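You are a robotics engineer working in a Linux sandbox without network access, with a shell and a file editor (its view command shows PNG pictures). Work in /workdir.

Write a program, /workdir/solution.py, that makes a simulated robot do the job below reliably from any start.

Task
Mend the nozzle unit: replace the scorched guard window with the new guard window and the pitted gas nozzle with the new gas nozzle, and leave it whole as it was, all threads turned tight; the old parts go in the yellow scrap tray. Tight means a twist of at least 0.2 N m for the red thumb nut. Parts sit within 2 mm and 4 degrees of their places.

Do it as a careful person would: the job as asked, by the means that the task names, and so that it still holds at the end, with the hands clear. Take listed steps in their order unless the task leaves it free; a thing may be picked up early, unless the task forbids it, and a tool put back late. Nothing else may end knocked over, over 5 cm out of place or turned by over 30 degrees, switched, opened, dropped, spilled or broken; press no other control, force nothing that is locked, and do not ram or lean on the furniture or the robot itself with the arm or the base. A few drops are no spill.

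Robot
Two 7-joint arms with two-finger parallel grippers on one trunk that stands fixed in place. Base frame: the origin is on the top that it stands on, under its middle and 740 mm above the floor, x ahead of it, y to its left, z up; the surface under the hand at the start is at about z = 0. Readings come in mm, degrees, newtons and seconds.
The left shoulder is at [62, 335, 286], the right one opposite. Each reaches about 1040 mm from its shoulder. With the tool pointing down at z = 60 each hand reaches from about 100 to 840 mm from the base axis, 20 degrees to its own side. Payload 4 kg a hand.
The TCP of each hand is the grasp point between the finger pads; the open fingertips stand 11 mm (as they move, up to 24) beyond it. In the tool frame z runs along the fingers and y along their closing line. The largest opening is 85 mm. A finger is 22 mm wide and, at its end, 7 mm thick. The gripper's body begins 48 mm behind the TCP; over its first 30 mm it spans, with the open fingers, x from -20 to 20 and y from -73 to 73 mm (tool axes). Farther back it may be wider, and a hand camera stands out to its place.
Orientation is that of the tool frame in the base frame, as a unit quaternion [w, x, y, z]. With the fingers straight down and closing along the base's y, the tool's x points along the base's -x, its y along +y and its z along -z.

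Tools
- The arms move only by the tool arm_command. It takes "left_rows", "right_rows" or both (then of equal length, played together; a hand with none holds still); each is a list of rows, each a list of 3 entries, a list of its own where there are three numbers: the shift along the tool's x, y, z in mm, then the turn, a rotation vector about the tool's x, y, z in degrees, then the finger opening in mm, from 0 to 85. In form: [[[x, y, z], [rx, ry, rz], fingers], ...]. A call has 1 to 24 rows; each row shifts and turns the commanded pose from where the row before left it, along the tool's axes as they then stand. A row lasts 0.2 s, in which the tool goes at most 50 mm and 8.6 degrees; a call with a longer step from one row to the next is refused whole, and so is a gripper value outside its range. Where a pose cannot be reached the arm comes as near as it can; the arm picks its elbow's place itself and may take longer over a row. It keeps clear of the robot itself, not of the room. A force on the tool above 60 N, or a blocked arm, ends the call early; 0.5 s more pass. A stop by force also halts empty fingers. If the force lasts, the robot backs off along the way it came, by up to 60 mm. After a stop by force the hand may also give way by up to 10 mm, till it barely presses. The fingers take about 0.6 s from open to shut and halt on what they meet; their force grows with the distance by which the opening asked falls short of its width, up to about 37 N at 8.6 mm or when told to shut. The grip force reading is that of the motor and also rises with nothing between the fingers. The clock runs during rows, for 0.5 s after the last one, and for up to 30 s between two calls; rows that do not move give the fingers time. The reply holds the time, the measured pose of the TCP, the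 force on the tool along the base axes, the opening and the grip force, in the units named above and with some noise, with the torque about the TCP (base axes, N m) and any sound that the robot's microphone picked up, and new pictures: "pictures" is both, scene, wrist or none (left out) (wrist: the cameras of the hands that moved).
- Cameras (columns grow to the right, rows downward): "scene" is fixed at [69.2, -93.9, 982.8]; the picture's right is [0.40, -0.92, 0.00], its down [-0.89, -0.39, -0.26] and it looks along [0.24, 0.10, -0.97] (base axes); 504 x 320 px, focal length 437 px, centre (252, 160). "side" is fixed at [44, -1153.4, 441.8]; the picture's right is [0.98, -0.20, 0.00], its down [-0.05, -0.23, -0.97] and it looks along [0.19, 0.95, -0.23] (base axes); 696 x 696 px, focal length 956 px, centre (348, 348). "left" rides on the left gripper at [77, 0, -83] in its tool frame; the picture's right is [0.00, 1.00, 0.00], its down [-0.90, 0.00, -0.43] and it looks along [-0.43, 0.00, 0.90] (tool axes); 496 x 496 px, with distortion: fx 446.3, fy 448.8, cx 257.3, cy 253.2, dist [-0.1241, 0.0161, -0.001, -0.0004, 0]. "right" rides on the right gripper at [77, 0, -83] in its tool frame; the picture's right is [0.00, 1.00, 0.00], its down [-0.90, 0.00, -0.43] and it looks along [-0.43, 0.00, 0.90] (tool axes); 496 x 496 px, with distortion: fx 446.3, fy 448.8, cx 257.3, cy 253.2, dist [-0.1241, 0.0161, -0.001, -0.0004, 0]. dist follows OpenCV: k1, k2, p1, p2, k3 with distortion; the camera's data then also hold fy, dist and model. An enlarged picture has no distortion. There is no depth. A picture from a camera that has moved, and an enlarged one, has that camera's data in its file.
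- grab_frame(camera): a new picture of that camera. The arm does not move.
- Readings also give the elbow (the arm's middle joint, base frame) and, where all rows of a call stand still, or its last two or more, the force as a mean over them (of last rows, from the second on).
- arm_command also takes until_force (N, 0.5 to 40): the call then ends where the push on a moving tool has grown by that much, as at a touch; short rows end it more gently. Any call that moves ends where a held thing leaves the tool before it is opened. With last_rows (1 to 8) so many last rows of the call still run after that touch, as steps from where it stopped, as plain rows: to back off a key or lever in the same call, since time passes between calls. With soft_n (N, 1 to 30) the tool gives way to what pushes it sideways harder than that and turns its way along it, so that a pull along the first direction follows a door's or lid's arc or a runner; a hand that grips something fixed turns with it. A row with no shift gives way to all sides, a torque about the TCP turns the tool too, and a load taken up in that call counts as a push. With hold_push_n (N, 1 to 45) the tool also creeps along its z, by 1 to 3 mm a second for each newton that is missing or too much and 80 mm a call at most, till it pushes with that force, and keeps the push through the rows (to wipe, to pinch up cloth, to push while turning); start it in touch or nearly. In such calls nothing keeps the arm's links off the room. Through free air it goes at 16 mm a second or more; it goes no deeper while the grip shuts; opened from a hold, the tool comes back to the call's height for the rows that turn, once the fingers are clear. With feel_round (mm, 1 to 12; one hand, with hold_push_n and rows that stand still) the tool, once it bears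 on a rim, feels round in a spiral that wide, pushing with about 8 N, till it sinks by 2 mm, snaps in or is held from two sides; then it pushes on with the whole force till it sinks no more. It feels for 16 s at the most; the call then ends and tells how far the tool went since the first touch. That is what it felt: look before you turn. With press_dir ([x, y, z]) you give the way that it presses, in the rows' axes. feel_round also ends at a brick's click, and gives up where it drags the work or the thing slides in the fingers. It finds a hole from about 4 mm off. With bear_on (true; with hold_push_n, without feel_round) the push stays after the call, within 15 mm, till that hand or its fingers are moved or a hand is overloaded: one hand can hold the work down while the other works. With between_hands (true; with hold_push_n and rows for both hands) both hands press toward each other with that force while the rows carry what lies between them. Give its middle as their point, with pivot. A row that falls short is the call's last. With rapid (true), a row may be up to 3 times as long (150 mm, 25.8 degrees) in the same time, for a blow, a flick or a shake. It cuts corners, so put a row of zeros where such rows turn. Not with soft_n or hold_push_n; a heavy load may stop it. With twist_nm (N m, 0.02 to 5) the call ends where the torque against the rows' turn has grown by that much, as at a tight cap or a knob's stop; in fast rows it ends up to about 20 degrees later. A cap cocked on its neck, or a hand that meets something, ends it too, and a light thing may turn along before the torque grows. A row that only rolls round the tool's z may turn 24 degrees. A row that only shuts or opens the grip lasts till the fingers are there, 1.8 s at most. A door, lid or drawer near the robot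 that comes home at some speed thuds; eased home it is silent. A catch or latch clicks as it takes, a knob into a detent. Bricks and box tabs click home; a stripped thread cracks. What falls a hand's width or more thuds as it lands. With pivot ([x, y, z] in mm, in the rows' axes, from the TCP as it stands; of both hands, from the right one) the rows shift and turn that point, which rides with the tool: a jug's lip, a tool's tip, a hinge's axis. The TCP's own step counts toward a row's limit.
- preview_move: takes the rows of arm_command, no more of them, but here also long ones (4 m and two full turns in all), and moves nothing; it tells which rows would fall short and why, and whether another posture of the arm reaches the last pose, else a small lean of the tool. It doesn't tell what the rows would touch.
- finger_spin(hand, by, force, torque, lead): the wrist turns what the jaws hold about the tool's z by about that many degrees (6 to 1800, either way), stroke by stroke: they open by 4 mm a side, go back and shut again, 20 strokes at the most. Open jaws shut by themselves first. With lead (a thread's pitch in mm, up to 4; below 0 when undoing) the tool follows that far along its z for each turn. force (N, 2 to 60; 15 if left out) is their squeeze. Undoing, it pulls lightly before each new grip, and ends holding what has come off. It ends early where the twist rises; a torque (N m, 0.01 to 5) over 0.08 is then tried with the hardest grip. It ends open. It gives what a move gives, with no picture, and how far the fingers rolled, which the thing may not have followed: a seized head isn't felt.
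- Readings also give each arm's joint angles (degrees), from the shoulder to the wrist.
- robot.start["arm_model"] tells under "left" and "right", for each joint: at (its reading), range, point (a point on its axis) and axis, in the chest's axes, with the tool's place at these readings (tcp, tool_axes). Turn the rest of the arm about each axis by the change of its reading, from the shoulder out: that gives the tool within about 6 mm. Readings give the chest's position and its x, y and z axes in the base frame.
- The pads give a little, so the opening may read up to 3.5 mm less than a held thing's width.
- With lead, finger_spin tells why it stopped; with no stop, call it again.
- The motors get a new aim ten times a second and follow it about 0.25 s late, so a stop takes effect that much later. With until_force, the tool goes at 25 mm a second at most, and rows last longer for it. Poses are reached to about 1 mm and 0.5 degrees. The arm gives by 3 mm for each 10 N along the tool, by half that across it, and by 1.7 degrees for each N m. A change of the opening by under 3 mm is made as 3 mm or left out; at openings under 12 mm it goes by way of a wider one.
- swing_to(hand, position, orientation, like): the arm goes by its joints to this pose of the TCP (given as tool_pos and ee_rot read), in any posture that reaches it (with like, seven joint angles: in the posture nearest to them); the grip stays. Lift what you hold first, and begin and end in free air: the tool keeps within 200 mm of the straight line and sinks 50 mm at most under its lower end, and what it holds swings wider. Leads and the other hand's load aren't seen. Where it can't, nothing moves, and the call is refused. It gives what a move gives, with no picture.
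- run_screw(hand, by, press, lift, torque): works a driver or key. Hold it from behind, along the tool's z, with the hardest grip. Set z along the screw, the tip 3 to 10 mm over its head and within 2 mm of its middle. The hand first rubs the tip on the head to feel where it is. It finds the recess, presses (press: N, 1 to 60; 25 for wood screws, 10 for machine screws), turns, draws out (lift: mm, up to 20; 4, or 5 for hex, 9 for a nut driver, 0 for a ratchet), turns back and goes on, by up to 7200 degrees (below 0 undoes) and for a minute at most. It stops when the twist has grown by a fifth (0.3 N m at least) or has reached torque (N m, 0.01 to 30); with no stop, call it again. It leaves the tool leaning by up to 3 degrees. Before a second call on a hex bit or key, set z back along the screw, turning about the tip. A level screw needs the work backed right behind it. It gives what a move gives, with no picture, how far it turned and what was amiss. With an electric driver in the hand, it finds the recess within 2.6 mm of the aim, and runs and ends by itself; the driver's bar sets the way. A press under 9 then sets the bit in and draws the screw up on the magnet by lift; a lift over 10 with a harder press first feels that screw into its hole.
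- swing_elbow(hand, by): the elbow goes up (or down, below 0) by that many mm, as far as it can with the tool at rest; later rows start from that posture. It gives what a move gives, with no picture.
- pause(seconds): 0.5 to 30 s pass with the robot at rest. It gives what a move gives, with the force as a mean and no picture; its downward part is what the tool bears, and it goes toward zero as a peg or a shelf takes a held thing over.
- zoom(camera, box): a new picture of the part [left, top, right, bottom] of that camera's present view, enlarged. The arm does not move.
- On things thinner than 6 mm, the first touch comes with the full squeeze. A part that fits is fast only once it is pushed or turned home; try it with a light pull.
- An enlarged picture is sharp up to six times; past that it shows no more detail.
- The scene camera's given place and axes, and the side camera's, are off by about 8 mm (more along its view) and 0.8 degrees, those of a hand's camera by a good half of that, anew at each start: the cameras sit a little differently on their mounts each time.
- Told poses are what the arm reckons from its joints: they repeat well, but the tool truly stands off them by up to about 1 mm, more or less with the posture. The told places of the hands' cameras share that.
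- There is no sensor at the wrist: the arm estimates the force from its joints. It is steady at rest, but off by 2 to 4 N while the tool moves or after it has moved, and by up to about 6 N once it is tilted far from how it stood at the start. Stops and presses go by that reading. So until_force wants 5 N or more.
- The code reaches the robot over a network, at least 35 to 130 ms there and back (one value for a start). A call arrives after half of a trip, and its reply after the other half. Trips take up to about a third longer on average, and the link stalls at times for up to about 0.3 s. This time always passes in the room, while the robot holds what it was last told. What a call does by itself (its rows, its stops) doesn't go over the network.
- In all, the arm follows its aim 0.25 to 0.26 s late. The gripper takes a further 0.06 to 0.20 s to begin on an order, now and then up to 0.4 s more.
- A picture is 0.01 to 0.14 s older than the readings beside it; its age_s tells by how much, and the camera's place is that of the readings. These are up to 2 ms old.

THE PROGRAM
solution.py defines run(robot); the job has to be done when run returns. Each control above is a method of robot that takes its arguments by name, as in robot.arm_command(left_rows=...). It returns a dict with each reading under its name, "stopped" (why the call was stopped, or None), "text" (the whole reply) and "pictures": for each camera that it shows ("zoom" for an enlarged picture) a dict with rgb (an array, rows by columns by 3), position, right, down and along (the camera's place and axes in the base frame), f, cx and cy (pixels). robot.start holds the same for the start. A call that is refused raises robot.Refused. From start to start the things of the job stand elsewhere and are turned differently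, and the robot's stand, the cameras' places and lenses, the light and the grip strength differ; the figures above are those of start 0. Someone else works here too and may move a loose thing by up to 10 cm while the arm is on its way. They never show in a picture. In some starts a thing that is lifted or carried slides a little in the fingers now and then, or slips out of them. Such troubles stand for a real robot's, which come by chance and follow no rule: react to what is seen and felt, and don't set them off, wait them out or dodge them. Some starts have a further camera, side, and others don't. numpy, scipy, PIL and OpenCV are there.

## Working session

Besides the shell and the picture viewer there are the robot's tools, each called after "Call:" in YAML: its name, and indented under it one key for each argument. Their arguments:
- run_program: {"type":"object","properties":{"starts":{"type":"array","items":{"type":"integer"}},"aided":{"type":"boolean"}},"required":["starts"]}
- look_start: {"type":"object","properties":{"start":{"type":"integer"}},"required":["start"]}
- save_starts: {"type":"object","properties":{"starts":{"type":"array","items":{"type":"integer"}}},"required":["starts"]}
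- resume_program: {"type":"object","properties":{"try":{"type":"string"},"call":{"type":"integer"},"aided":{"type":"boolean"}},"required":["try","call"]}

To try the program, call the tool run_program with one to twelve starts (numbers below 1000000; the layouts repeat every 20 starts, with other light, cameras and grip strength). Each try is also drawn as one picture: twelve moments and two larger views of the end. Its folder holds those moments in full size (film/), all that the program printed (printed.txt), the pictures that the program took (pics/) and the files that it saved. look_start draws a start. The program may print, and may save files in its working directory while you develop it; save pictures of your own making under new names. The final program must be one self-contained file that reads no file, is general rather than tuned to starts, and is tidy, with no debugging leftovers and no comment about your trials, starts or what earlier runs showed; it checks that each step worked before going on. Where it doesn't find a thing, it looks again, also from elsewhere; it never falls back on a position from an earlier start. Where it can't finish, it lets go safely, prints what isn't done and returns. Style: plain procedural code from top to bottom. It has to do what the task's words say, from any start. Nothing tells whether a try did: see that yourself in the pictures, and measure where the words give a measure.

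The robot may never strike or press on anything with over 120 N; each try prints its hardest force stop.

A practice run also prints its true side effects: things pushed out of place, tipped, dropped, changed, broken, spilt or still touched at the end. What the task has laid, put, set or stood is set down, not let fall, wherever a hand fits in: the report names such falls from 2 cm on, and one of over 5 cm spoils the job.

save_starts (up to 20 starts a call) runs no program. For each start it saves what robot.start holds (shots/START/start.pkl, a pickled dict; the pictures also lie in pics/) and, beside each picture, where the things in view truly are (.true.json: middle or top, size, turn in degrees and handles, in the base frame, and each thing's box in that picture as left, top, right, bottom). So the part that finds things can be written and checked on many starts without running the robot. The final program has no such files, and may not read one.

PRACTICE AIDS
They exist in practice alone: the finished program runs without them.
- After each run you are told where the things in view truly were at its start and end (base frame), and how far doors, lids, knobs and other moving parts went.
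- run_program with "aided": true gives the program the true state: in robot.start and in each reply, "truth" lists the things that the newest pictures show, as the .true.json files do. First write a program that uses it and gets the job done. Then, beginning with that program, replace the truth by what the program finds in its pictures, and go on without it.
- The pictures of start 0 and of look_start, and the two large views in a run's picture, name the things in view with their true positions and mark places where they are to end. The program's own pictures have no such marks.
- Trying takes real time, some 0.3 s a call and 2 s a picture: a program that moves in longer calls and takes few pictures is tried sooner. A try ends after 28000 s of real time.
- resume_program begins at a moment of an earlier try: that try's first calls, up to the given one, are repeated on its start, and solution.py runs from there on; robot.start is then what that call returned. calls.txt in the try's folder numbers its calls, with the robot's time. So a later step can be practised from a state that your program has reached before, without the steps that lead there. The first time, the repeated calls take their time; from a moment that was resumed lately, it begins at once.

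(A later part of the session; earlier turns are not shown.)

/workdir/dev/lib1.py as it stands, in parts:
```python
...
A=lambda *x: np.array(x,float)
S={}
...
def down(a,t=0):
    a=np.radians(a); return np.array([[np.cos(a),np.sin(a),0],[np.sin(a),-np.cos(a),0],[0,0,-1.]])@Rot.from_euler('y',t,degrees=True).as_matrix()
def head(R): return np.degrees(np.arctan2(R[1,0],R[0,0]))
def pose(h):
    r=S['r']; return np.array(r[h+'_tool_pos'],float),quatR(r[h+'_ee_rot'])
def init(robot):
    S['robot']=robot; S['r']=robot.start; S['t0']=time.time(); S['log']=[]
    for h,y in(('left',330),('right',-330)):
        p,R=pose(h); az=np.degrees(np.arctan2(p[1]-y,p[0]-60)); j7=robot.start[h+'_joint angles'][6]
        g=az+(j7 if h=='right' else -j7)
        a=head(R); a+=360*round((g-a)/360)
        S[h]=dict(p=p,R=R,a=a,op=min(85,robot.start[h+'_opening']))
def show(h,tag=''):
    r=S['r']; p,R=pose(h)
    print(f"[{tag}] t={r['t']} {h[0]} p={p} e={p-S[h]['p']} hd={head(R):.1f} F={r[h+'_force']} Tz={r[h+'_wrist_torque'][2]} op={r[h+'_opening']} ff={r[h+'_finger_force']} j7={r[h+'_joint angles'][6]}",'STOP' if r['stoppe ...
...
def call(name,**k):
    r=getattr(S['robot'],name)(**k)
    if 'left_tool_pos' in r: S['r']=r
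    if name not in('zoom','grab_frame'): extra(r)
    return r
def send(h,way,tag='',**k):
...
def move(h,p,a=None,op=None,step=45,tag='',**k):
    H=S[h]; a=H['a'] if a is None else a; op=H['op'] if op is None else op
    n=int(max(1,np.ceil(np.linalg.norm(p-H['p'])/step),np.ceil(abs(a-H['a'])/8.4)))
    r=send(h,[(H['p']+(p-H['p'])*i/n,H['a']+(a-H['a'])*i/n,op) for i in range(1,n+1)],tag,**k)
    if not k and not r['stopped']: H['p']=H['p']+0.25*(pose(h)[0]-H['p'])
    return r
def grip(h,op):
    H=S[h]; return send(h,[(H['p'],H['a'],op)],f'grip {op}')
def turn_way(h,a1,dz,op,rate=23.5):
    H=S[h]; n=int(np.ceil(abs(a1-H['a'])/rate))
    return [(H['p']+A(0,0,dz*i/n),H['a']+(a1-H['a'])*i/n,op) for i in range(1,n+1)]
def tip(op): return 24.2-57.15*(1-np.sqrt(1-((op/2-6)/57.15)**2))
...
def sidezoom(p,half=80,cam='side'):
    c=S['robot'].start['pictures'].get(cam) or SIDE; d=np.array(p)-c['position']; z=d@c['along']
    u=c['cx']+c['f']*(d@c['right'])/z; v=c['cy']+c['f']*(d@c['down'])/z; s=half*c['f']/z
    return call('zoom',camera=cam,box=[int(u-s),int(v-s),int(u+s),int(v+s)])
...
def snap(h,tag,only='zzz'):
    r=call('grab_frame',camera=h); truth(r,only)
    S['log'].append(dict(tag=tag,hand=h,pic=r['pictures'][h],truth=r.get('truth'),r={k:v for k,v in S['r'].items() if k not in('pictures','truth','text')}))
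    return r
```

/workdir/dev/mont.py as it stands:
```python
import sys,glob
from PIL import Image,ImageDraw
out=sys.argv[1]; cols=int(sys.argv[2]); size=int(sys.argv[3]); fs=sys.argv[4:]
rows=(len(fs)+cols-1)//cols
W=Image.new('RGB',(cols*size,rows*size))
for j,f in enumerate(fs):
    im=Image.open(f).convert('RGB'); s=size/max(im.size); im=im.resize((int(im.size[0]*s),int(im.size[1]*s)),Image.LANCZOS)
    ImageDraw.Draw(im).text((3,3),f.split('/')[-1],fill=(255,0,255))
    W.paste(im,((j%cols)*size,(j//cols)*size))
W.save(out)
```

Call:
run_program:
  starts: [0,20,40]
  aided: true

```text
start 0: the program ran to its end; ended at 245 s after 137 calls; force stops 0; side effects: none; picture: runs/005_start0/film.png
truly, at the start (base frame, mm): new guard window middle [378.0, 48.0, 7.0], turned -26.0 degrees; cross jet block middle [285.0, -20.0, 79.0], turned -90.0 degrees; new gas nozzle middle [287.0, 184.0, 24.0], turned -98.0 degrees; nozzle retainer middle [285.0, -20.0, 95.0], turned -90.0 degrees; red thumb nut middle [285.0, 32.0, 106.0], turned -90.0 degrees; red thumb nut middle [285.0, -72.0, 106.0], turned -90.0 degrees; pitted gas nozzle middle [285.0, -20.0, 110.0], turned -90.0 degrees; yellow scrap tray top [267.0, -229.0, 4.0], turned -108.0 degrees; nozzle unit leaflet middle [548.0, -19.0, 133.0], turned -82.0 degrees; yellow scrap tray middle [267.0, -229.0, 15.0], turned -108.0 degrees
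truly, at the end (base frame, mm): new guard window middle [378.0, 48.0, 7.0], turned -26.0 degrees; cross jet block middle [380.0, 161.0, 13.0], turned -90.0 degrees; new gas nozzle middle [287.0, 184.0, 24.0], turned -98.0 degrees; nozzle retainer middle [175.0, 100.0, 3.0], turned -90.0 degrees; red thumb nut middle [170.0, -39.0, 8.0], turned 49.0 degrees; red thumb nut middle [170.0, -100.0, 8.0], turned 53.0 degrees; scorched guard window middle [286.0, -186.0, 11.0], turned 0.0 degrees; pitted gas nozzle middle [307.0, -230.0, 28.0], turned 3.0 degrees; yellow scrap tray top [269.0, -222.0, 4.0], turned -108.0 degrees; nozzle unit leaflet middle [548.0, -19.0, 133.0], turned -82.0 degrees; yellow scrap tray middle [269.0, -222.0, 15.0], turned -108.0 degrees
.8] hd=89.9 F=[1.8, 0.3, 0.4] Tz=0.12 op=68.0 ff=0.2 j7=7.1 
[] t=219.9 r p=[380.6 158.9 116.8] e=[ 0.6 -1.1  0.6] hd=89.9 F=[1.4, 1.0, 1.6] Tz=0.01 op=68.0 ff=0.0 j7=10.4 
      T cross jet block [380.0, 161.0, 13.0] -90.0 0 [0.0, 26.0]
[] t=221.2 r p=[381.  160.1 189.9] e=[ 0.85  0.38 -0.1 ] hd=89.9 F=[0.8, 1.9, 1.4] Tz=0.11 op=67.5 ff=0.0 j7=12.9 
[] t=223.5 r p=[284.7 -19.9 189.5] e=[-0.3  0.1 -0.5] hd=89.9 F=[0.6, 2.4, 1.3] Tz=-0.08 op=58.1 ff=0.1 j7=10.2 
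[] t=225.0 r p=[285.2 -19.5 159.5] e=[ 0.2  0.5 -0.2] hd=89.9 F=[0.8, 1.8, 0.9] Tz=0.08 op=57.6 ff=0.1 j7=7.7 
      T scorched guard window [285.0, -20.0, 69.0] -90.0 0 [62.0, 76.0]
[] t=226.2 r p=[284.8 -20.9  97.5] e=[-0.2 -0.9 -0.2] hd=89.9 F=[0.8, 0.9, 1.3] Tz=0.09 op=57.6 ff=0.1 j7=1.8 
[at] t=227.2 r p=[284.5 -20.2  89.2] e=[-0.5 -0.2 -0.5] hd=89.9 F=[-0.9, 0.2, 1.6] Tz=0.06 op=57.6 ff=0.1 j7=0.9 
[grip 0] t=228.4 r p=[284.8 -20.2  89.6] e=[-0.07 -0.15  0.03] hd=89.9 F=[-0.1, 0.1, 1.6] Tz=0.08 op=42.0 ff=36.4 j7=0.9 
[] t=230.0 r p=[284.2 -20.3 135.6] e=[-0.8 -0.3  0.6] hd=89.9 F=[1.6, 1.2, -0.8] Tz=-0.01 op=42.0 ff=37.0 j7=4.9 
      T scorched guard window [284.0, -20.0, 115.0] -90.0 0 [108.0, 122.0]
[] t=231.1 r p=[284.1 -20.  180.3] e=[-0.7   0.07  0.3 ] hd=89.9 F=[-0.9, 0.2, 0.0] Tz=0.05 op=42.0 ff=36.8 j7=9.4 
[] t=234.0 r p=[ 284.7 -189.9  179.8] e=[-0.3  0.1 -0.2] hd=179.7 F=[1.1, 2.0, 1.9] Tz=0.07 op=42.0 ff=37.4 j7=96.1 
[] t=235.4 r p=[ 285.9 -189.5   45.3] e=[0.9 0.5 7.1] hd=179.8 F=[-0.7, -1.5, 21.3] Tz=0.1 op=42.0 ff=36.9 j7=71.4 
   TEXT: stopped in row 2 (right hand): the force on the tool changed by as much as was asked; the commanded pose now lies on the row's line, as far along as the tool got
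[put] t=236.4 r p=[ 285.6 -189.5   45.7] e=[0.6 0.5 0. ] hd=179.8 F=[0.6, 1.1, 3.6] Tz=0.14 op=42.0 ff=37.1 j7=72.4 STOP
[grip 56] t=237.3 r p=[ 284.1 -190.    45.3] e=[-0.9  0.  -0.4] hd=179.8 F=[-0.8, 1.6, 0.5] Tz=0.02 op=56.3 ff=0.0 j7=72.6 
[] t=238.3 r p=[ 284.3 -189.6  121.7] e=[-0.7  0.4 -0.5] hd=179.7 F=[1.0, 1.2, 1.2] Tz=0.12 op=56.3 ff=0.1 j7=89.8 
      T scorched guard window [286.0, -186.0, 11.0] 0.0 0 [4.0, 18.0]
[] t=239.4 r p=[ 285.2 -190.3  189.8] e=[ 0.2 -0.3 -0.2] hd=179.8 F=[-0.5, 0.4, 0.4] Tz=-0.04 op=56.3 ff=0.1 j7=98.5 
[] t=242.2 r p=[285.7 -39.5 169.9] e=[ 0.7  0.5 -0.1] hd=89.9 F=[0.4, 2.0, 1.7] Tz=0.06 op=56.3 ff=0.2 j7=11.9 
[] t=245.1 r p=[305.2 -19.4 170.1] e=[0.2 0.6 0.1] hd=-179.7 F=[0.6, 2.1, 0.4] Tz=0.08 op=56.3 ff=0.0 j7=84.8 
real 341.0395076274872

start 20: the program ran to its end; ended at 264 s after 141 calls; force stops 0; side effects: none; picture: runs/005_start20/film.png
truly, at the start (base frame, mm): new guard window middle [378.0, 48.0, 7.0], turned -26.0 degrees; cross jet block middle [285.0, -20.0, 79.0], turned -90.0 degrees; new gas nozzle middle [287.0, 184.0, 24.0], turned -98.0 degrees; nozzle retainer middle [285.0, -20.0, 95.0], turned -90.0 degrees; red thumb nut middle [285.0, 32.0, 106.0], turned -90.0 degrees; red thumb nut middle [285.0, -72.0, 106.0], turned -90.0 degrees; pitted gas nozzle middle [285.0, -20.0, 110.0], turned -90.0 degrees; yellow scrap tray top [267.0, -229.0, 4.0], turned -108.0 degrees; nozzle unit leaflet middle [548.0, -19.0, 133.0], turned -82.0 degrees; yellow scrap tray middle [267.0, -229.0, 15.0], turned -108.0 degrees
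truly, at the end (base frame, mm): new guard window middle [378.0, 48.0, 7.0], turned -26.0 degrees; cross jet block middle [380.0, 160.0, 13.0], turned -90.0 degrees; new gas nozzle middle [287.0, 184.0, 24.0], turned -98.0 degrees; nozzle retainer middle [175.0, 101.0, 3.0], turned -90.0 degrees; red thumb nut middle [170.0, -40.0, 8.0], turned 46.0 degrees; red thumb nut middle [169.0, -99.0, 8.0], turned -32.0 degrees; scorched guard window middle [286.0, -185.0, 11.0], turned 0.0 degrees; pitted gas nozzle middle [308.0, -230.0, 28.0], turned 7.0 degrees; yellow scrap tray top [268.0, -221.0, 4.0], turned -107.0 degrees; nozzle unit leaflet middle [548.0, -19.0, 133.0], turned -82.0 degrees; yellow scrap tray middle [268.0, -221.0, 15.0], turned -107.0 degrees
=[0.5, -0.7, 0.5] Tz=0.05 op=67.6 ff=0.0 j7=5.7 
[] t=238.5 r p=[380.1 160.3 116.7] e=[0.1 0.3 0.5] hd=90.0 F=[0.3, -0.6, 1.1] Tz=0.06 op=67.6 ff=0.0 j7=9.2 
      T cross jet block [380.0, 160.0, 13.0] -90.0 0 [0.0, 26.0]
[] t=239.6 r p=[380.7 159.5 190.2] e=[ 0.68 -0.57  0.2 ] hd=90.0 F=[0.4, -0.8, 0.5] Tz=0.01 op=67.6 ff=0.1 j7=11.6 
[] t=241.4 r p=[285.1 -20.6 189.3] e=[ 0.1 -0.6 -0.7] hd=89.8 F=[0.8, -0.2, 0.3] Tz=0.09 op=57.7 ff=0.0 j7=8.2 
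[] t=242.2 r p=[284.5 -19.7 159.5] e=[-0.5  0.3 -0.2] hd=90.0 F=[0.2, 0.3, -0.6] Tz=0.13 op=57.7 ff=0.2 j7=5.6 
      T scorched guard window [285.0, -20.0, 69.0] -90.0 0 [62.0, 76.0]
[] t=243.4 r p=[285.1 -20.3  97.7] e=[ 0.1 -0.3  0. ] hd=90.0 F=[0.8, 1.5, -0.5] Tz=-0.1 op=57.7 ff=0.0 j7=-0.2 
[at] t=244.6 r p=[284.9 -19.8  89.9] e=[-0.1  0.2  0.2] hd=90.0 F=[0.9, 0.3, -0.1] Tz=0.03 op=57.7 ff=0.0 j7=-1.9 
[grip 0] t=246.4 r p=[285.  -19.7  90.2] e=[0.02 0.25 0.45] hd=90.0 F=[1.0, 0.4, 0.5] Tz=-0.02 op=42.1 ff=44.4 j7=-1.9 
[] t=247.9 r p=[285.7 -20.1 135.5] e=[ 0.7 -0.1  0.5] hd=90.0 F=[-0.3, -0.3, -1.9] Tz=-0.04 op=42.1 ff=44.5 j7=3.2 
      T scorched guard window [286.0, -20.0, 114.0] -90.0 1 [107.0, 122.0]
[] t=249.0 r p=[285.5 -19.7 179.7] e=[ 0.32  0.32 -0.3 ] hd=90.0 F=[1.0, 0.1, 0.0] Tz=-0.03 op=42.1 ff=44.2 j7=7.6 
[] t=251.9 r p=[ 285.2 -190.1  179.5] e=[ 0.2 -0.1 -0.5] hd=-180.0 F=[0.0, 0.1, -0.5] Tz=-0.11 op=42.1 ff=44.4 j7=92.2 
[] t=253.3 r p=[ 285.3 -188.5   45.3] e=[0.3 1.5 7.1] hd=179.9 F=[-0.2, -3.4, 20.3] Tz=0.0 op=42.1 ff=44.5 j7=69.0 
   TEXT: stopped in row 2 (right hand): the force on the tool changed by as much as was asked; the commanded pose now lies on the row's line, as far along as the tool got
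[put] t=254.3 r p=[ 284.7 -189.7   45.2] e=[-0.3  0.3  0. ] hd=179.8 F=[0.8, -0.8, -1.1] Tz=0.02 op=42.1 ff=44.2 j7=69.8 STOP
[grip 56] t=255.4 r p=[ 284.4 -189.6   45.2] e=[-0.6  0.4  0. ] hd=179.8 F=[-0.1, 0.5, -1.0] Tz=0.07 op=56.4 ff=0.0 j7=70.2 
[] t=256.4 r p=[ 284.5 -189.9  122.1] e=[-0.5  0.1 -0.1] hd=179.8 F=[-0.2, 0.3, -0.3] Tz=0.21 op=56.4 ff=0.1 j7=85.4 
      T scorched guard window [286.0, -185.0, 11.0] 0.0 0 [4.0, 18.0]
[] t=257.6 r p=[ 284.4 -189.2  190.2] e=[-0.6  0.8  0.2] hd=179.8 F=[0.2, -0.3, 0.0] Tz=0.13 op=56.4 ff=0.1 j7=94.2 
[] t=260.5 r p=[285.7 -39.6 170.4] e=[0.7 0.4 0.4] hd=89.8 F=[0.0, -1.3, 0.8] Tz=-0.06 op=56.4 ff=0.1 j7=9.2 
[] t=263.5 r p=[305.  -20.3 170.6] e=[ 0.  -0.3  0.6] hd=-180.0 F=[1.1, 0.4, 0.3] Tz=0.15 op=56.4 ff=0.0 j7=82.7 
real 382.4815893173218

start 40: the program ran to its end; ended at 248 s after 137 calls; force stops 1, the hardest at 60 N; side effects: none; picture: runs/005_start40/film.png
truly, at the start (base frame, mm): new guard window middle [378.0, 48.0, 7.0], turned -26.0 degrees; cross jet block middle [285.0, -20.0, 79.0], turned -90.0 degrees; new gas nozzle middle [287.0, 184.0, 24.0], turned -98.0 degrees; nozzle retainer middle [285.0, -20.0, 95.0], turned -90.0 degrees; red thumb nut middle [285.0, 32.0, 106.0], turned -90.0 degrees; red thumb nut middle [285.0, -72.0, 106.0], turned -90.0 degrees; pitted gas nozzle middle [285.0, -20.0, 110.0], turned -90.0 degrees; yellow scrap tray top [267.0, -229.0, 4.0], turned -108.0 degrees; nozzle unit leaflet middle [548.0, -19.0, 133.0], turned -82.0 degrees; yellow scrap tray middle [267.0, -229.0, 15.0], turned -108.0 degrees
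truly, at the end (base frame, mm): new guard window middle [378.0, 48.0, 7.0], turned -26.0 degrees; cross jet block middle [380.0, 160.0, 13.0], turned -90.0 degrees; new gas nozzle middle [287.0, 184.0, 24.0], turned -98.0 degrees; nozzle retainer middle [176.0, 101.0, 3.0], turned -90.0 degrees; red thumb nut middle [170.0, -40.0, 8.0], turned 50.0 degrees; red thumb nut middle [170.0, -100.0, 8.0], turned 54.0 degrees; scorched guard window middle [287.0, -186.0, 11.0], turned 0.0 degrees; pitted gas nozzle middle [308.0, -234.0, 28.0], turned 11.0 degrees; yellow scrap tray top [269.0, -221.0, 4.0], turned -108.0 degrees; nozzle unit leaflet middle [548.0, -19.0, 133.0], turned -82.0 degrees; yellow scrap tray middle [269.0, -221.0, 15.0], turned -108.0 degrees
.3 160.2] e=[ 0.1 -0.3  0.5] hd=89.8 F=[-0.1, 0.2, 0.2] Tz=0.12 op=58.0 ff=0.0 j7=8.6 
      T scorched guard window [285.0, -20.0, 69.0] -90.0 0 [62.0, 76.0]
[] t=227.9 r p=[284.4 -20.6  97.4] e=[-0.6 -0.6 -0.3] hd=89.9 F=[0.1, 0.3, -1.4] Tz=0.07 op=58.0 ff=0.1 j7=2.6 
[at] t=228.9 r p=[284.6 -20.   89.7] e=[-0.4  0.   0. ] hd=89.9 F=[-0.8, 0.2, -0.5] Tz=0.22 op=57.6 ff=0.1 j7=1.8 
[grip 0] t=230.6 r p=[284.8 -19.9  89.7] e=[-0.1  0.1  0. ] hd=89.9 F=[-0.9, 0.2, -0.1] Tz=0.22 op=42.0 ff=44.6 j7=1.7 
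[] t=232.1 r p=[285.  -20.  134.8] e=[ 0.   0.  -0.2] hd=89.8 F=[0.4, 0.0, -1.5] Tz=0.1 op=42.0 ff=45.1 j7=6.5 
      T scorched guard window [285.0, -20.0, 114.0] -90.0 0 [107.0, 122.0]
[] t=233.5 r p=[285.3 -19.6 180.7] e=[0.3 0.4 0.7] hd=89.9 F=[0.2, -1.0, -0.9] Tz=0.07 op=42.0 ff=44.5 j7=11.1 
[] t=236.4 r p=[ 285.4 -189.6  179.8] e=[ 0.4  0.4 -0.2] hd=180.0 F=[0.3, 0.2, -1.1] Tz=0.17 op=42.0 ff=44.4 j7=99.5 
   TEXT: stops so far: 1, the hardest at 60 N | stopped in row 4 (right hand): the force on the tool passed its limit at 60 N (the readings are from after the stop); the commanded pose is now the measured one
[] t=238.0 r p=[ 286.1 -190.    46.5] e=[1.1 0.  0. ] hd=179.9 F=[-0.5, -1.2, 1.0] Tz=0.1 op=42.0 ff=44.3 j7=75.7 STOP
   TEXT: stops so far: 1, the hardest at 60 N | stopped in row 2 (right hand): the force on the tool changed by as much as was asked; the commanded pose now lies on the row's line, as far along as the tool got
[put] t=239.1 r p=[ 286.1 -189.7   46.5] e=[1.1 0.3 0. ] hd=179.9 F=[-1.2, -0.7, 0.3] Tz=-0.14 op=42.0 ff=44.0 j7=75.7 STOP
   TEXT: stops so far: 1, the hardest at 60 N
[grip 56] t=240.1 r p=[ 286.  -189.7   46.5] e=[1.  0.3 0. ] hd=179.9 F=[-1.2, -0.8, -0.4] Tz=-0.08 op=56.4 ff=0.0 j7=75.7 
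   TEXT: stops so far: 1, the hardest at 60 N
[] t=241.2 r p=[ 286.6 -189.8  122.4] e=[1.6 0.2 0.2] hd=180.0 F=[-0.9, -1.7, -1.1] Tz=0.11 op=56.4 ff=0.1 j7=93.4 
      T scorched guard window [287.0, -186.0, 11.0] 0.0 0 [4.0, 18.0]
   TEXT: stops so far: 1, the hardest at 60 N
[] t=242.3 r p=[ 286.2 -189.3  189.4] e=[ 1.2  0.7 -0.6] hd=180.0 F=[-0.5, -0.4, -1.1] Tz=0.07 op=56.4 ff=0.1 j7=102.2 
   TEXT: stops so far: 1, the hardest at 60 N
[] t=245.1 r p=[286.2 -38.7 169.2] e=[ 1.2  1.3 -0.8] hd=90.2 F=[-0.7, -0.4, -1.6] Tz=0.02 op=56.4 ff=0.0 j7=13.9 
   TEXT: stops so far: 1, the hardest at 60 N
[] t=248.1 r p=[306.4 -20.  168.8] e=[ 1.4  0.  -1.2] hd=-179.9 F=[-0.6, -0.2, -0.9] Tz=0.18 op=56.4 ff=0.2 j7=86.9 
real 360.5845308303833
```

```bash
cd /workdir; ls runs runs/005*
```

```text
runs:
002_start0
003_start0
004_start0
005_start0
005_start20
005_start40

runs/005_start0:
calls.txt
film
film.png
log.pkl
pics
printed.txt
solution.py

runs/005_start20:
calls.txt
film
film.png
log.pkl
pics
printed.txt
solution.py

runs/005_start40:
calls.txt
film
film.png
log.pkl
pics
printed.txt
solution.py
```

```bash
cd /workdir; grep -A3 "undo\]\|rose" runs/005_start0/printed.txt | cut -c1-170 | head -34; grep -h "rose\|T nozzle\|T cross\|T pitted" runs/005_start*/printed.txt | head -40; ls runs/005_start0/pics | grep png | tr '\n' ' '
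```

```text
[undo] t=22.4 r p=[284.8 -72.1 126.1] e=[-0.18 -0.07  0.25] hd=-164.9 F=[-1.1, -0.4, 1.7] Tz=0.1 op=27.5 ff=36.4 j7=80.4 
[back] t=26.9 r p=[284.9 -71.  126.2] e=[-0.08  1.03  0.35] hd=-85.1 F=[2.0, 0.7, 1.6] Tz=-0.01 op=35.2 ff=0.0 j7=-73.1 
[undo] t=31.5 r p=[285.8 -71.9 126.7] e=[ 0.82  0.12 -0.12] hd=-164.8 F=[2.6, 1.3, -5.0] Tz=0.02 op=27.5 ff=36.9 j7=83.9 
[back] t=36.6 r p=[285.4 -71.5 126.9] e=[0.42 0.53 0.08] hd=-84.9 F=[1.4, 2.0, 0.9] Tz=-0.07 op=35.2 ff=0.0 j7=-71.1 
[undo] t=41.0 r p=[285.6 -71.8 128.3] e=[0.62 0.23 0.51] hd=-164.8 F=[1.2, 0.3, -0.4] Tz=0.01 op=27.9 ff=36.7 j7=84.2 
[back] t=45.4 r p=[284.9 -71.4 128.8] e=[-0.08  0.62  1.01] hd=-85.1 F=[-0.5, -0.1, 2.0] Tz=0.06 op=35.6 ff=0.1 j7=-71.8 
[undo] t=49.8 r p=[285.2 -72.1 129.4] e=[ 0.22 -0.07  0.64] hd=-165.1 F=[-0.7, -0.5, 0.2] Tz=0.11 op=27.5 ff=36.8 j7=83.9 
[back] t=54.1 r p=[284.2 -71.4 130.5] e=[-0.78  0.62  1.74] hd=-85.1 F=[1.6, 1.6, 1.6] Tz=0.03 op=35.6 ff=0.1 j7=-73.2 
[undo] t=58.7 r p=[285.9 -71.7 130.9] e=[0.92 0.33 1.16] hd=-164.7 F=[-0.3, -1.9, -1.1] Tz=0.03 op=27.9 ff=36.6 j7=82.2 
[back] t=63.1 r p=[284.6 -71.2 131. ] e=[-0.38  0.83  1.26] hd=-85.1 F=[0.7, 0.2, 0.0] Tz=0.1 op=35.6 ff=0.1 j7=-74.2 
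[undo] t=67.4 r p=[285.2 -72.3 131.6] e=[ 0.22 -0.27  0.89] hd=-165.1 F=[-1.4, 1.2, -2.5] Tz=0.03 op=27.5 ff=36.1 j7=84.3 
[pull] t=68.2 r p=[285.2 -72.3 131.6] e=[ 0.22 -0.27 -2.11] hd=-165.1 F=[0.2, 2.1, -8.2] Tz=0.02 op=27.5 ff=36.5 j7=84.4 
   rose 0.0 1680
[unpull] t=69.0 r p=[285.2 -72.3 131.6] e=[ 0.22 -0.27  0.89] hd=-165.1 F=[0.1, 0.9, -2.9] Tz=0.01 op=27.5 ff=36.8 j7=84.4 
[back] t=73.4 r p=[284.7 -71.  132.8] e=[-0.28  1.03  2.09] hd=-85.2 F=[0.4, 0.5, 1.6] Tz=0.06 op=35.2 ff=0.1 j7=-74.9 
[undo] t=77.7 r p=[285.5 -72.3 133.2] e=[ 0.52 -0.27  1.52] hd=-165.1 F=[0.3, 0.2, 3.3] Tz=0.04 op=27.9 ff=37.2 j7=84.4 
[pull] t=78.5 r p=[284.7 -71.9 136.2] e=[-0.28  0.12  1.52] hd=-165.1 F=[0.8, 0.8, 0.0] Tz=-0.08 op=27.9 ff=36.7 j7=84.7 
   rose 3.0 1960
[] t=79.3 r p=[284.7 -71.6 171.8] e=[-0.3  0.4  1.8] hd=-165.1 F=[1.3, 1.3, 0.4] Tz=-0.08 op=27.9 ff=37.2 j7=87.9 
      T red thumb nut [285.0, 32.0, 106.0] -90.0 0 [98.0, 114.0]
      T red thumb nut [284.0, -71.0, 151.0] 68.0 0 [143.0, 159.0]
--
[undo] t=99.7 r p=[285.   31.8 125. ] e=[-0.05 -0.2  -0.8 ] hd=-160.2 F=[-0.4, 0.5, -1.5] Tz=0.05 op=27.9 ff=36.6 j7=82.3 
[back] t=104.4 r p=[284.9  32.2 126.2] e=[-0.15  0.2   0.4 ] hd=-80.1 F=[0.9, 1.5, 1.8] Tz=0.05 op=35.2 ff=0.1 j7=-87.7 
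[undo] t=109.0 r p=[285.5  31.9 126.5] e=[ 0.45 -0.1  -0.27] hd=-159.7 F=[0.8, 0.9, 0.4] Tz=0.09 op=27.5 ff=37.2 j7=90.0 
[back] t=113.5 r p=[284.8  31.6 126.6] e=[-0.25 -0.4  -0.17] hd=-80.3 F=[0.8, 1.1, 1.3] Tz=0.04 op=35.2 ff=0.2 j7=-84.6 
[undo] t=118.3 r p=[285.   31.8 127.3] e=[-0.05 -0.2  -0.44] hd=-160.0 F=[-1.3, 2.4, 1.9] Tz=0.02 op=27.9 ff=36.9 j7=90.5 
[back] t=122.9 r p=[285.3  32.6 127.7] e=[ 0.25  0.6  -0.04] hd=-80.6 F=[1.0, 0.1, 1.3] Tz=0.06 op=35.6 ff=0.2 j7=-87.9 
[undo] t=127.4 r p=[285.5  32.2 128.3] e=[ 0.45  0.2  -0.41] hd=-159.9 F=[0.4, 0.9, -3.1] Tz=-0.02 op=27.5 ff=37.1 j7=87.9 
[back] t=132.3 r p=[284.7  32.1 129.5] e=[-0.35  0.1   0.79] hd=-80.1 F=[0.2, 0.9, 1.6] Tz=0.04 op=35.6 ff=0.0 j7=-86.0 
[undo] t=137.1 r p=[285.2  31.9 130. ] e=[ 0.15 -0.1   0.31] hd=-160.2 F=[-0.9, 1.7, 0.9] Tz=0.11 op=27.9 ff=37.2 j7=88.5 
[back] t=141.7 r p=[285.1  32.3 130.1] e=[0.05 0.3  0.41] hd=-80.3 F=[-0.4, 0.0, 0.3] Tz=0.05 op=35.6 ff=0.0 j7=-84.8 
[undo] t=146.3 r p=[285.7  32.2 130.7] e=[0.65 0.2  0.04] hd=-160.1 F=[2.2, 3.4, 0.5] Tz=0.12 op=27.5 ff=36.3 j7=88.5 
[pull] t=147.1 r p=[285.8  32.2 130.7] e=[ 0.75  0.2  -2.96] hd=-160.1 F=[2.9, 5.1, -5.6] Tz=0.13 op=27.5 ff=37.0 j7=88.6 
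   rose 0.0 1680
   rose 3.0 1960
   rose 0.0 1680
   rose 2.200000000000017 1960
      T nozzle retainer [285.0, -20.0, 95.0] -90.0 0 [92.0, 98.0]
      T nozzle retainer [285.0, -19.0, 157.0] -90.0 0 [154.0, 160.0]
      T nozzle retainer [175.0, 100.0, 3.0] -90.0 0 [0.0, 6.0]
      T pitted gas nozzle [285.0, -20.0, 110.0] -90.0 0 [86.0, 134.0]
      T pitted gas nozzle [285.0, -19.0, 155.0] -90.0 0 [131.0, 179.0]
      T pitted gas nozzle [305.0, -235.0, 28.0] 0.0 0 [4.0, 52.0]
      T cross jet block [285.0, -20.0, 79.0] -90.0 0 [66.0, 92.0]
      T cross jet block [285.0, -20.0, 138.0] -90.0 0 [124.0, 151.0]
      T cross jet block [380.0, 161.0, 13.0] -90.0 0 [0.0, 26.0]
   rose 0.0 1680
   rose 1.6999999999999886 1960
   rose 2.0999999999999943 2240
   rose 0.0 1680
   rose 1.9000000000000057 1960
      T nozzle retainer [285.0, -20.0, 95.0] -90.0 0 [92.0, 98.0]
      T nozzle retainer [285.0, -20.0, 156.0] -90.0 0 [153.0, 159.0]
      T nozzle retainer [175.0, 101.0, 3.0] -90.0 0 [0.0, 6.0]
      T pitted gas nozzle [285.0, -20.0, 110.0] -90.0 0 [86.0, 134.0]
      T pitted gas nozzle [285.0, -20.0, 155.0] -90.0 0 [131.0, 179.0]
      T pitted gas nozzle [305.0, -234.0, 28.0] 0.0 0 [4.0, 52.0]
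      T cross jet block [285.0, -20.0, 79.0] -90.0 0 [66.0, 92.0]
      T cross jet block [285.0, -19.0, 137.0] -90.0 0 [124.0, 150.0]
      T cross jet block [380.0, 160.0, 13.0] -90.0 0 [0.0, 26.0]
   rose 0.0 1680
   rose 2.8000000000000114 1960
   rose 0.0 1680
   rose 2.5999999999999943 1960
      T nozzle retainer [285.0, -20.0, 95.0] -90.0 0 [92.0, 98.0]
      T nozzle retainer [285.0, -20.0, 156.0] -90.0 0 [153.0, 159.0]
      T nozzle retainer [176.0, 101.0, 3.0] -90.0 0 [0.0, 6.0]
      T pitted gas nozzle [285.0, -20.0, 110.0] -90.0 0 [86.0, 134.0]
      T pitted gas nozzle [285.0, -20.0, 155.0] -90.0 0 [131.0, 179.0]
      T pitted gas nozzle [304.0, -235.0, 28.0] 0.0 0 [4.0, 52.0]
      T cross jet block [285.0, -20.0, 79.0] -90.0 0 [66.0, 92.0]
      T cross jet block [285.0, -20.0, 138.0] -90.0 0 [125.0, 151.0]
      T cross jet block [380.0, 160.0, 13.0] -90.0 0 [0.0, 26.0]
000_left.png 000_right.png 000_scene.png 000_side.png 004_right.png 006_right.png 009_right.png 011_right.png 040_right.png 076_right.png 087_right.png 093_right.png 094_zoom.png 101_right.png 106_right.png 111_right.png 112_zoom.png 120_right.png 124_right.png 130_right.png 131_zoom.png 139_right.png 143_right.png 147_zoom.png 149_right.png 150_zoom.png 158_right.png 161_right.png 163_right.png 164_zoom.png 
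```

```bash
cd /workdir; P=runs/005_start0/pics; python3 dev/mont.py dev/a.png 3 500 $P/094_zoom.png $P/112_zoom.png $P/131_zoom.png $P/147_zoom.png $P/150_zoom.png $P/164_zoom.png; python3 dev/mont.py dev/b.png 4 400 $P/{087,093,101,106,111,120,124,130,139,143,149,158,161,163,004,009}_right.png
```

```text
(no output)
```

View /workdir/dev/a.png

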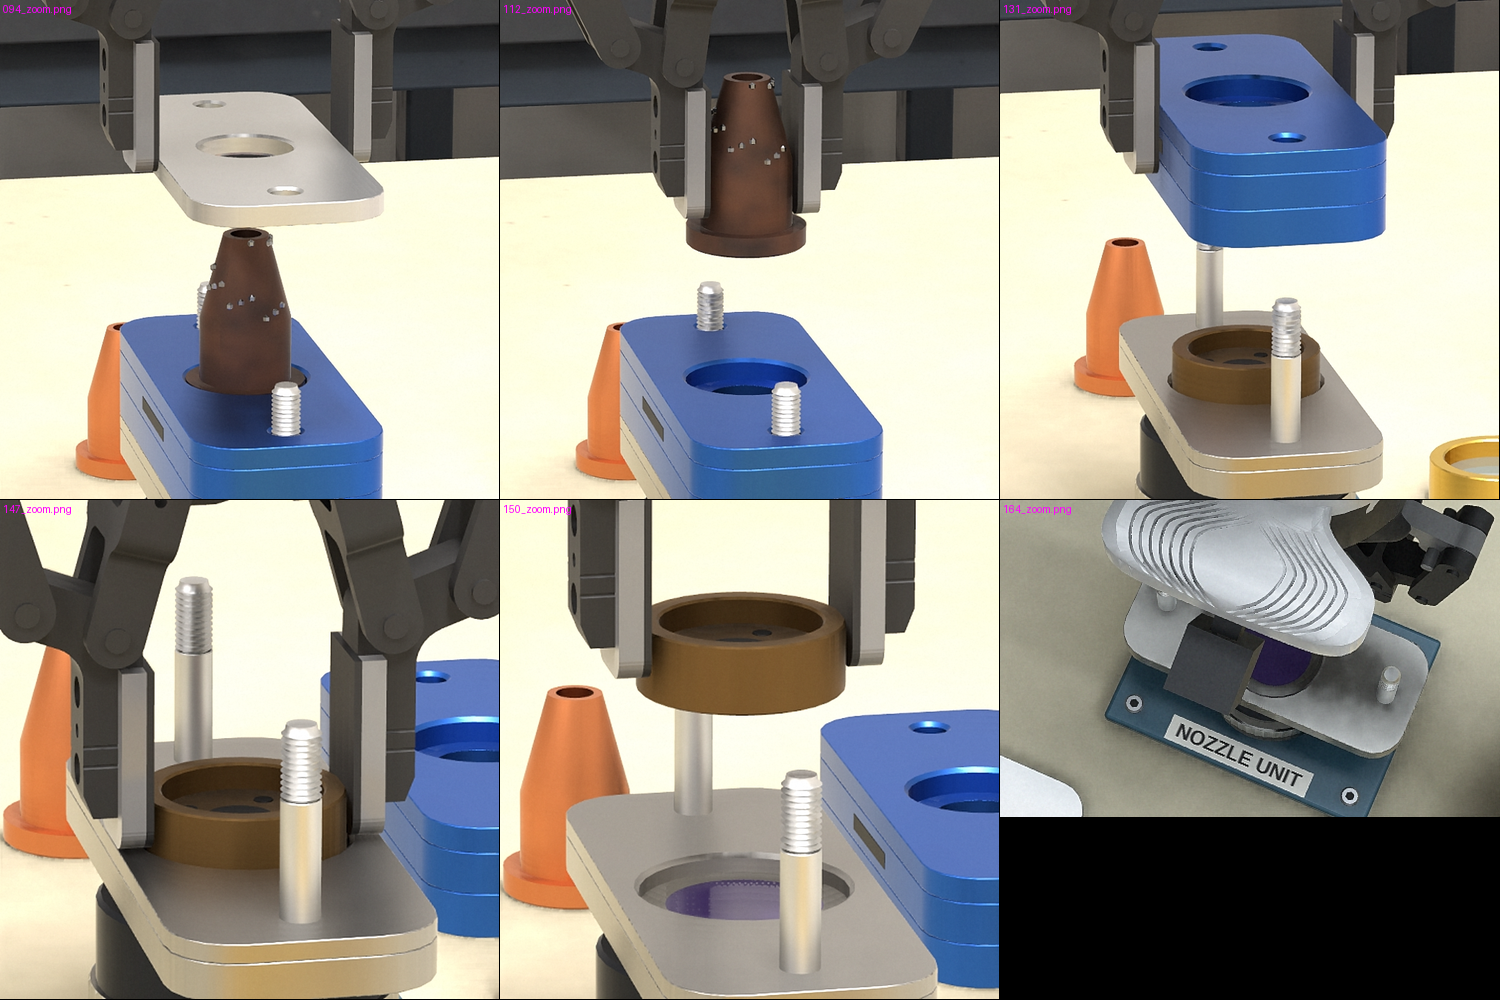

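View /workdir/dev/b.png

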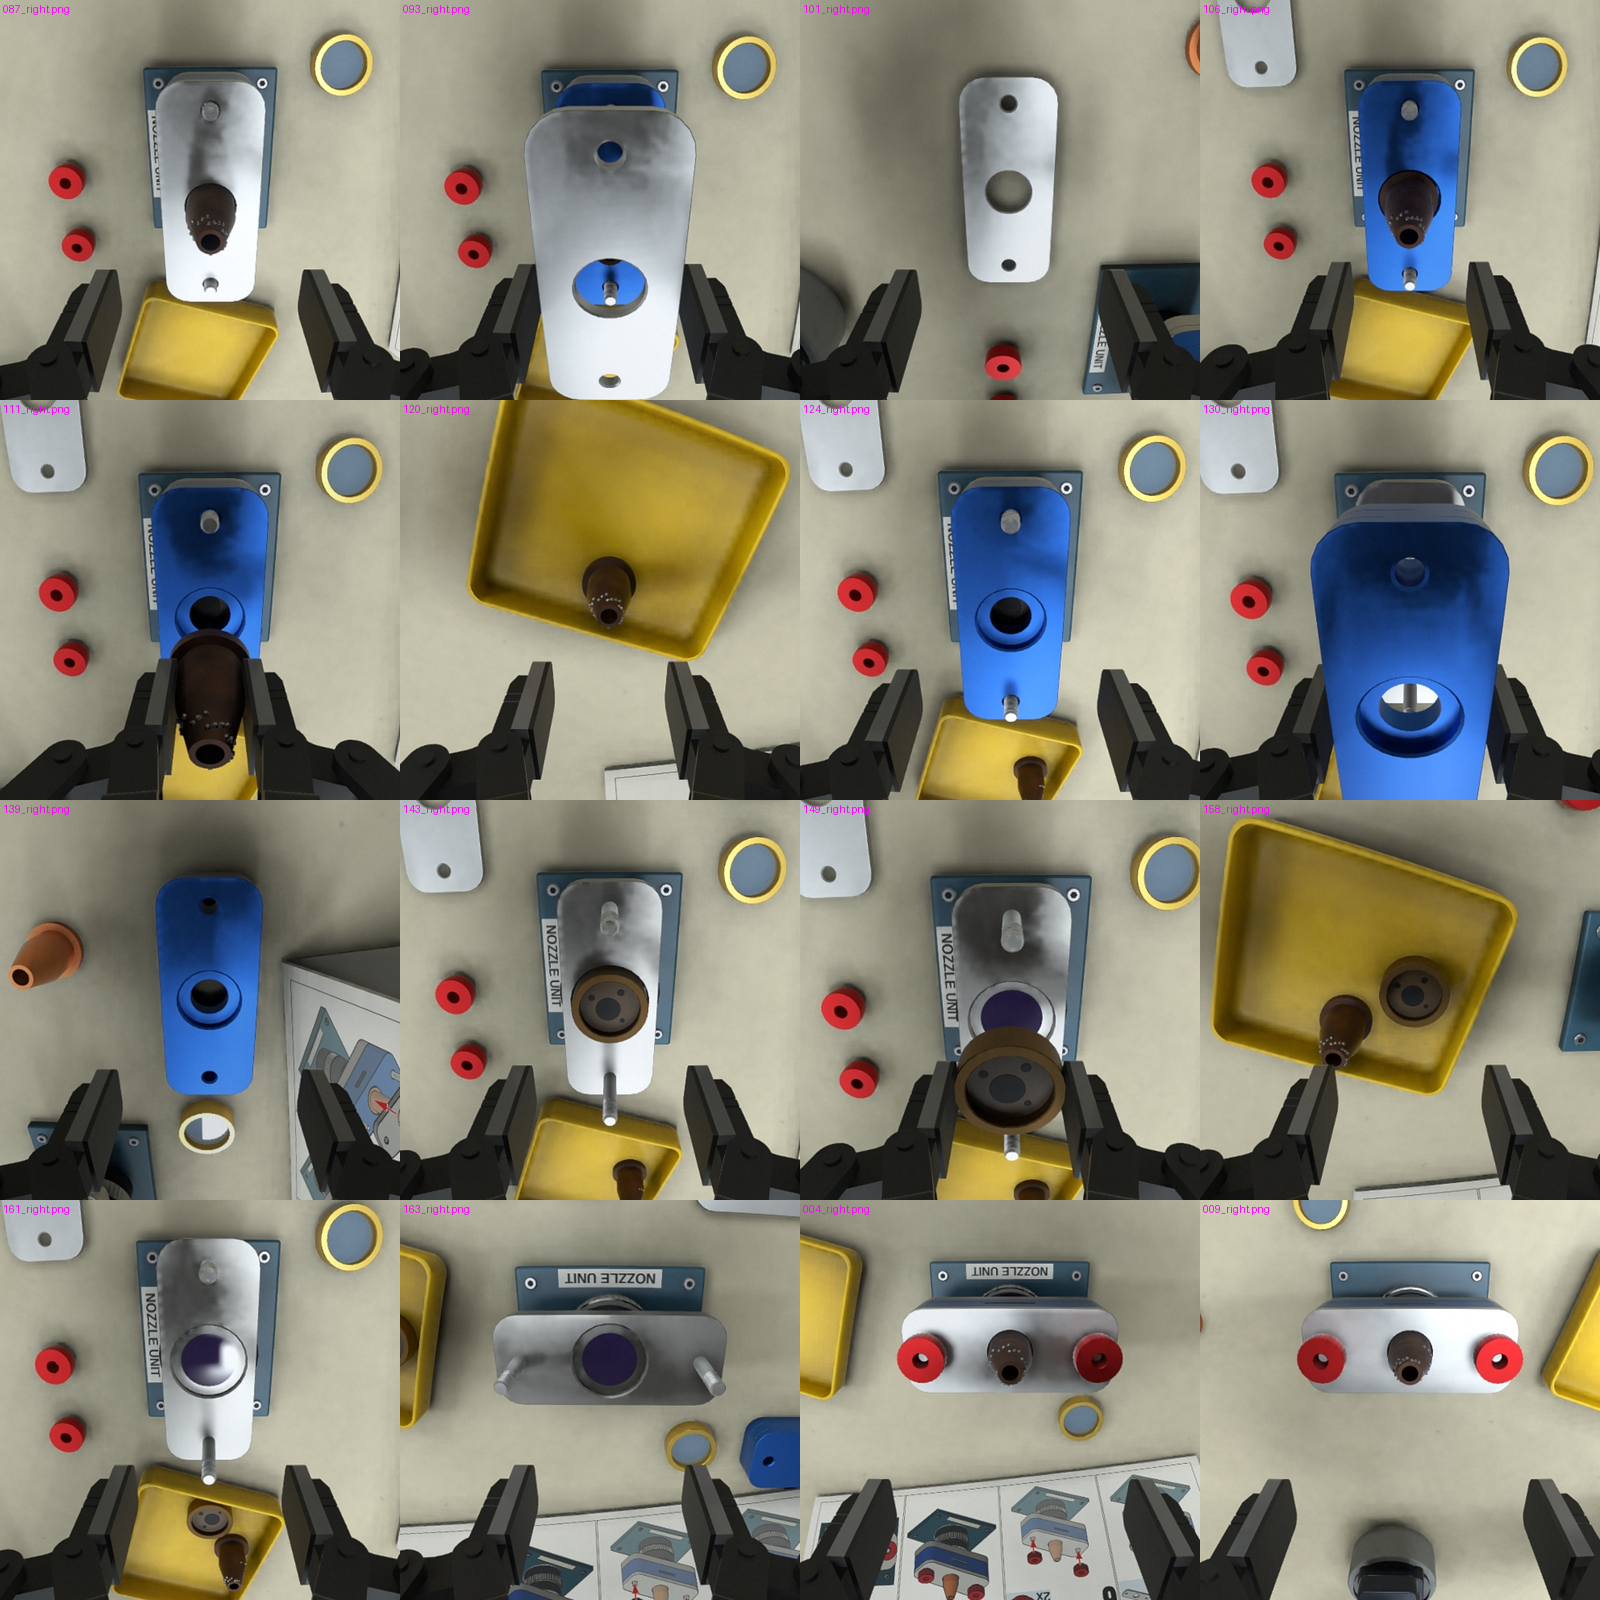

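```bash
cd /workdir; cat > dev/e4.py <<'E'
def find(name,near=None):
    L=[t for t in S['r'].get('truth',[]) if name in t['name'] and 'centre' in t]
    if not L: return None
    if near is not None: L.sort(key=lambda t:np.linalg.norm(A(*t['centre'])[:len(near)]-near))
    return L[0]
def held(h,name,tag=''):
    p=pose(h)[0]; t=find(name,p)
    if t: print('   HELD',tag,name,down(S[h]['a']).T@(A(*t['centre'])-p),'tilt',t['tilt'],'op',S['r'][h+'_opening'])
    else: print('   HELD',tag,name,'not in truth',S['r'][h+'_opening'])
def unscrew(h,xy,a0,a1):
    move(h,A(*S[h]['p'][:2],190)); move(h,A(*xy,190),a0,op=36); move(h,A(*xy,125),a0)
    tot=0
    for k in range(12):
        H=S[h]
        send(h,[(H['p'],H['a'],10)]+turn_way(h,a1,1.25*(a1-a0)/360,10),'undo'); tot+=a1-a0
        if tot>1700:
            p=H['p'].copy(); m0=pose(h)[0]
            r=send(h,[(p+A(0,0,3.5),a1,10)],'pull'); print('   rose',pose(h)[0][2]-m0[2],tot)
            if pose(h)[0][2]-m0[2]>1.2: break
            send(h,[(p,a1,10)],'unpull')
        send(h,[(H['p'],H['a'],35)]+turn_way(h,a0,0,35),'back')
    move(h,A(*xy,170)); snap(h,'nut held'); held(h,'nut')
def put(h,xy,z,a,op,name,zc=180):
    move(h,A(*S[h]['p'][:2],zc)); held(h,name); move(h,A(*xy,zc),a); held(h,name); move(h,A(*xy,z+20)); held(h,name)
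    move(h,A(*xy,z-3),step=5,until_force=6,tag='put'); grip(h,op); move(h,A(*xy,z+90)); snap(h,'down '+name,name)
def pick(h,xy,z,a,op,name,zc=190):
    move(h,A(*S[h]['p'][:2],zc)); move(h,A(*xy,zc),a,op=op)
    for k in range(3):
        move(h,A(*xy,z+70)); snap(h,'above '+name)
        t=find(name,xy)
        if t and np.linalg.norm(A(*t['centre'][:2])-xy)>1.2: print('   MOVED',t,xy); xy=A(*t['centre'][:2])
        else: break
    move(h,A(*xy,z+12)); move(h,A(*xy,z),step=4,tag='at',until_force=10); t=find(name,xy); print('   BEFORE GRIP',t and t['centre'],xy); grip(h,0); held(h,name,'gripped')
def insert(h,xy,ztop,zseat,a,op,name,off):
    move(h,A(*S[h]['p'][:2],190),step=25); held(h,name); move(h,A(*xy,190),a); snap(h,'held '+name); held(h,name)
    ang=S['rng'].uniform(0,6.28); o=off*A(np.cos(ang),np.sin(ang))
    for k in range(2):
        move(h,A(*(xy+o),ztop+5)); snap(h,'hover '+name,name)
        move(h,A(*(xy+o),zseat-4),step=4,until_force=10,tag=f'INSERT {name} off {off} {o}')
        z=pose(h)[0][2]; print('   RESULT',name,'off',off if k==0 else 0,'short',round(z-zseat,1))
        if z<zseat+1.5: break
        H=S[h]; send(h,[(H['p'],H['a'],0)]*2,'feel',hold_push_n=10,feel_round=3)
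        z=pose(h)[0][2]; print('   RESULT feel',name,'short',round(z-zseat,1))
        if z<ztop-3:
            H['p']=pose(h)[0]; move(h,A(*H['p'][:2],zseat-4),step=4,until_force=10); z=pose(h)[0][2]; print('   RESULT feel2',name,'short',round(z-zseat,1))
        if z<zseat+1.5: break
        o=o*0
    grip(h,op); move(h,A(*xy,zseat+80)); snap(h,'seated '+name,name)
def screw(h,xy,a0,a1,off,mode):
    move(h,A(*S[h]['p'][:2],190),step=25); held(h,'nut'); move(h,A(*xy,190),a1); snap(h,'held nut'); held(h,'nut')
    ang=S['rng'].uniform(0,6.28); o=off*A(np.cos(ang),np.sin(ang)); H=S[h]
    move(h,A(*(xy+o),140)); move(h,A(*(xy+o),128),step=2,until_force=6,tag=f'NUT off {off}'); held(h,'nut'); print('   nut',find('nut',xy))
    send(h,turn_way(h,a0,0,0,rate=15),'start',hold_push_n=5); print('   nut',find('nut',xy))
    p=H['p'].copy(); m0=pose(h)[0]
    send(h,[(p+A(0,0,3.5),a0,0)],'pull'); rose=pose(h)[0][2]-m0[2]; print('   RESULT nut off',off,'rose',rose)
    send(h,[(p,a0,0)],'unpull')
    if rose>1.2:
        move(h,A(*xy,140),a0); move(h,A(*xy,140),a1); move(h,A(*xy,128),step=2,until_force=6,tag='NUT again')
        send(h,turn_way(h,a0,0,0,rate=15),'start',hold_push_n=5); print('   nut',find('nut',xy))
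    H['p']=A(*xy,H['p'][2]); g=0 if mode==0 else 22
    for k in range(9):
        send(h,[(H['p'],H['a'],35)]+turn_way(h,a1,0,35),'back')
        if mode==2 and k==5: break
        r=send(h,[(H['p'],H['a'],g)]+turn_way(h,a0,-1.25*(a1-a0)/360,g),f'screw mode {mode}',twist_nm=0.25); t=find('nut',xy); print('   nut',t['centre'],t['yaw'],t['tilt'])
        if r['stopped']: break
    grip(h,35)
    r=call('finger_spin',hand=h,by=540,force=15,lead=1.25,torque=0.4); t=find('nut',xy); print('   nut',t['centre'],t['yaw'],t['tilt'])
    m,M=pose(h); j7=r[h+'_joint angles'][6]; a=head(M); a+=360*round((55+j7-a)/360); H.update(p=m,a=a,R=down(a),op=41); show(h,'spun')
    move(h,A(*xy,190))
def run(robot):
    init(robot); h='right'
    S['rng']=np.random.default_rng(int(robot.start['pictures']['scene']['rgb'].sum()))
    move('left',A(200,620,400),S['left']['a']+70)
    try:
        job(h)
    finally:
        pickle.dump(S['log'],open('log.pkl','wb')); print('real',time.time()-S['t0'])
def job(h):
    U=A(285,-20); off=lambda: S['rng'].choice([0.0,0.8,1.3,1.8,2.4])
    for a in (180,90,0,-90):
        move(h,A(*U,220)-20*down(a)[:,0],a); snap(h,'calib')
    unscrew(h,A(285,-72),-85,195); put(h,A(170,-100),27,180,40,'nut')
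    unscrew(h,A(285,32),-80,200); put(h,A(170,-40),27,180,40,'nut')
    pick(h,U,93.5+tip(54),90,68,'retainer'); move(h,A(*U,175),step=15); snap(h,'held retainer')
    put(h,A(175,100),1.5+tip(54),90,68,'retainer')
    pick(h,U,96+tip(26),90,44,'pitted'); move(h,A(*U,165),step=15); snap(h,'held pitted')
    put(h,A(290,-250),14+tip(26),162,40,'pitted')
    pick(h,U,72+tip(54),90,68,'block'); move(h,A(*U,150),step=15); snap(h,'held block')
    put(h,A(380,175),6+tip(54),90,68,'block')
    pick(h,U,67.5+tip(42),90,58,'scorched'); move(h,A(*U,135),step=15); snap(h,'held scorched')
    put(h,A(295,-205),10+tip(42),162,50,'scorched')
    pick(h,A(378,48),6.5+tip(42),90,58,'new guard'); insert(h,U,72.5+tip(42),68.5+tip(42),90,56,'new guard',off())
    pick(h,A(380,175),6+tip(54),90,68,'block'); insert(h,U,112+tip(54),72+tip(54),90,68,'block',off())
    pick(h,A(287,184),10+tip(26),90,44,'new gas'); insert(h,U,102+tip(26),96+tip(26),90,44,'new gas',off())
    pick(h,A(175,100),1.5+tip(54),90,68,'retainer'); insert(h,U,135.5+tip(54),93.5+tip(54),90,68,'retainer',off())
    pick(h,A(170,-40),27,180,40,'nut'); screw(h,A(285,32),-80,200,off(),S['rng'].integers(3))
    pick(h,A(170,-100),27,180,40,'nut'); screw(h,A(285,-72),-85,195,off(),S['rng'].integers(3))
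    move(h,A(285,-40,220),90); snap(h,'end'); sidezoom([285,-20,100],60)
E
cat dev/lib1.py dev/e4.py > solution.py
# keep the tool's reply short: write the details to a file
python3 - <<'E'
s=open('/workdir/solution.py').read()
s=s.replace("S={}\n","S={}\nimport builtins\nLOG=open('out.txt','w')\ndef print(*a): builtins.print(*a,file=LOG,flush=True)\n",1)
open('/workdir/solution.py','w').write(s)
E
```

```text
(no output)
```

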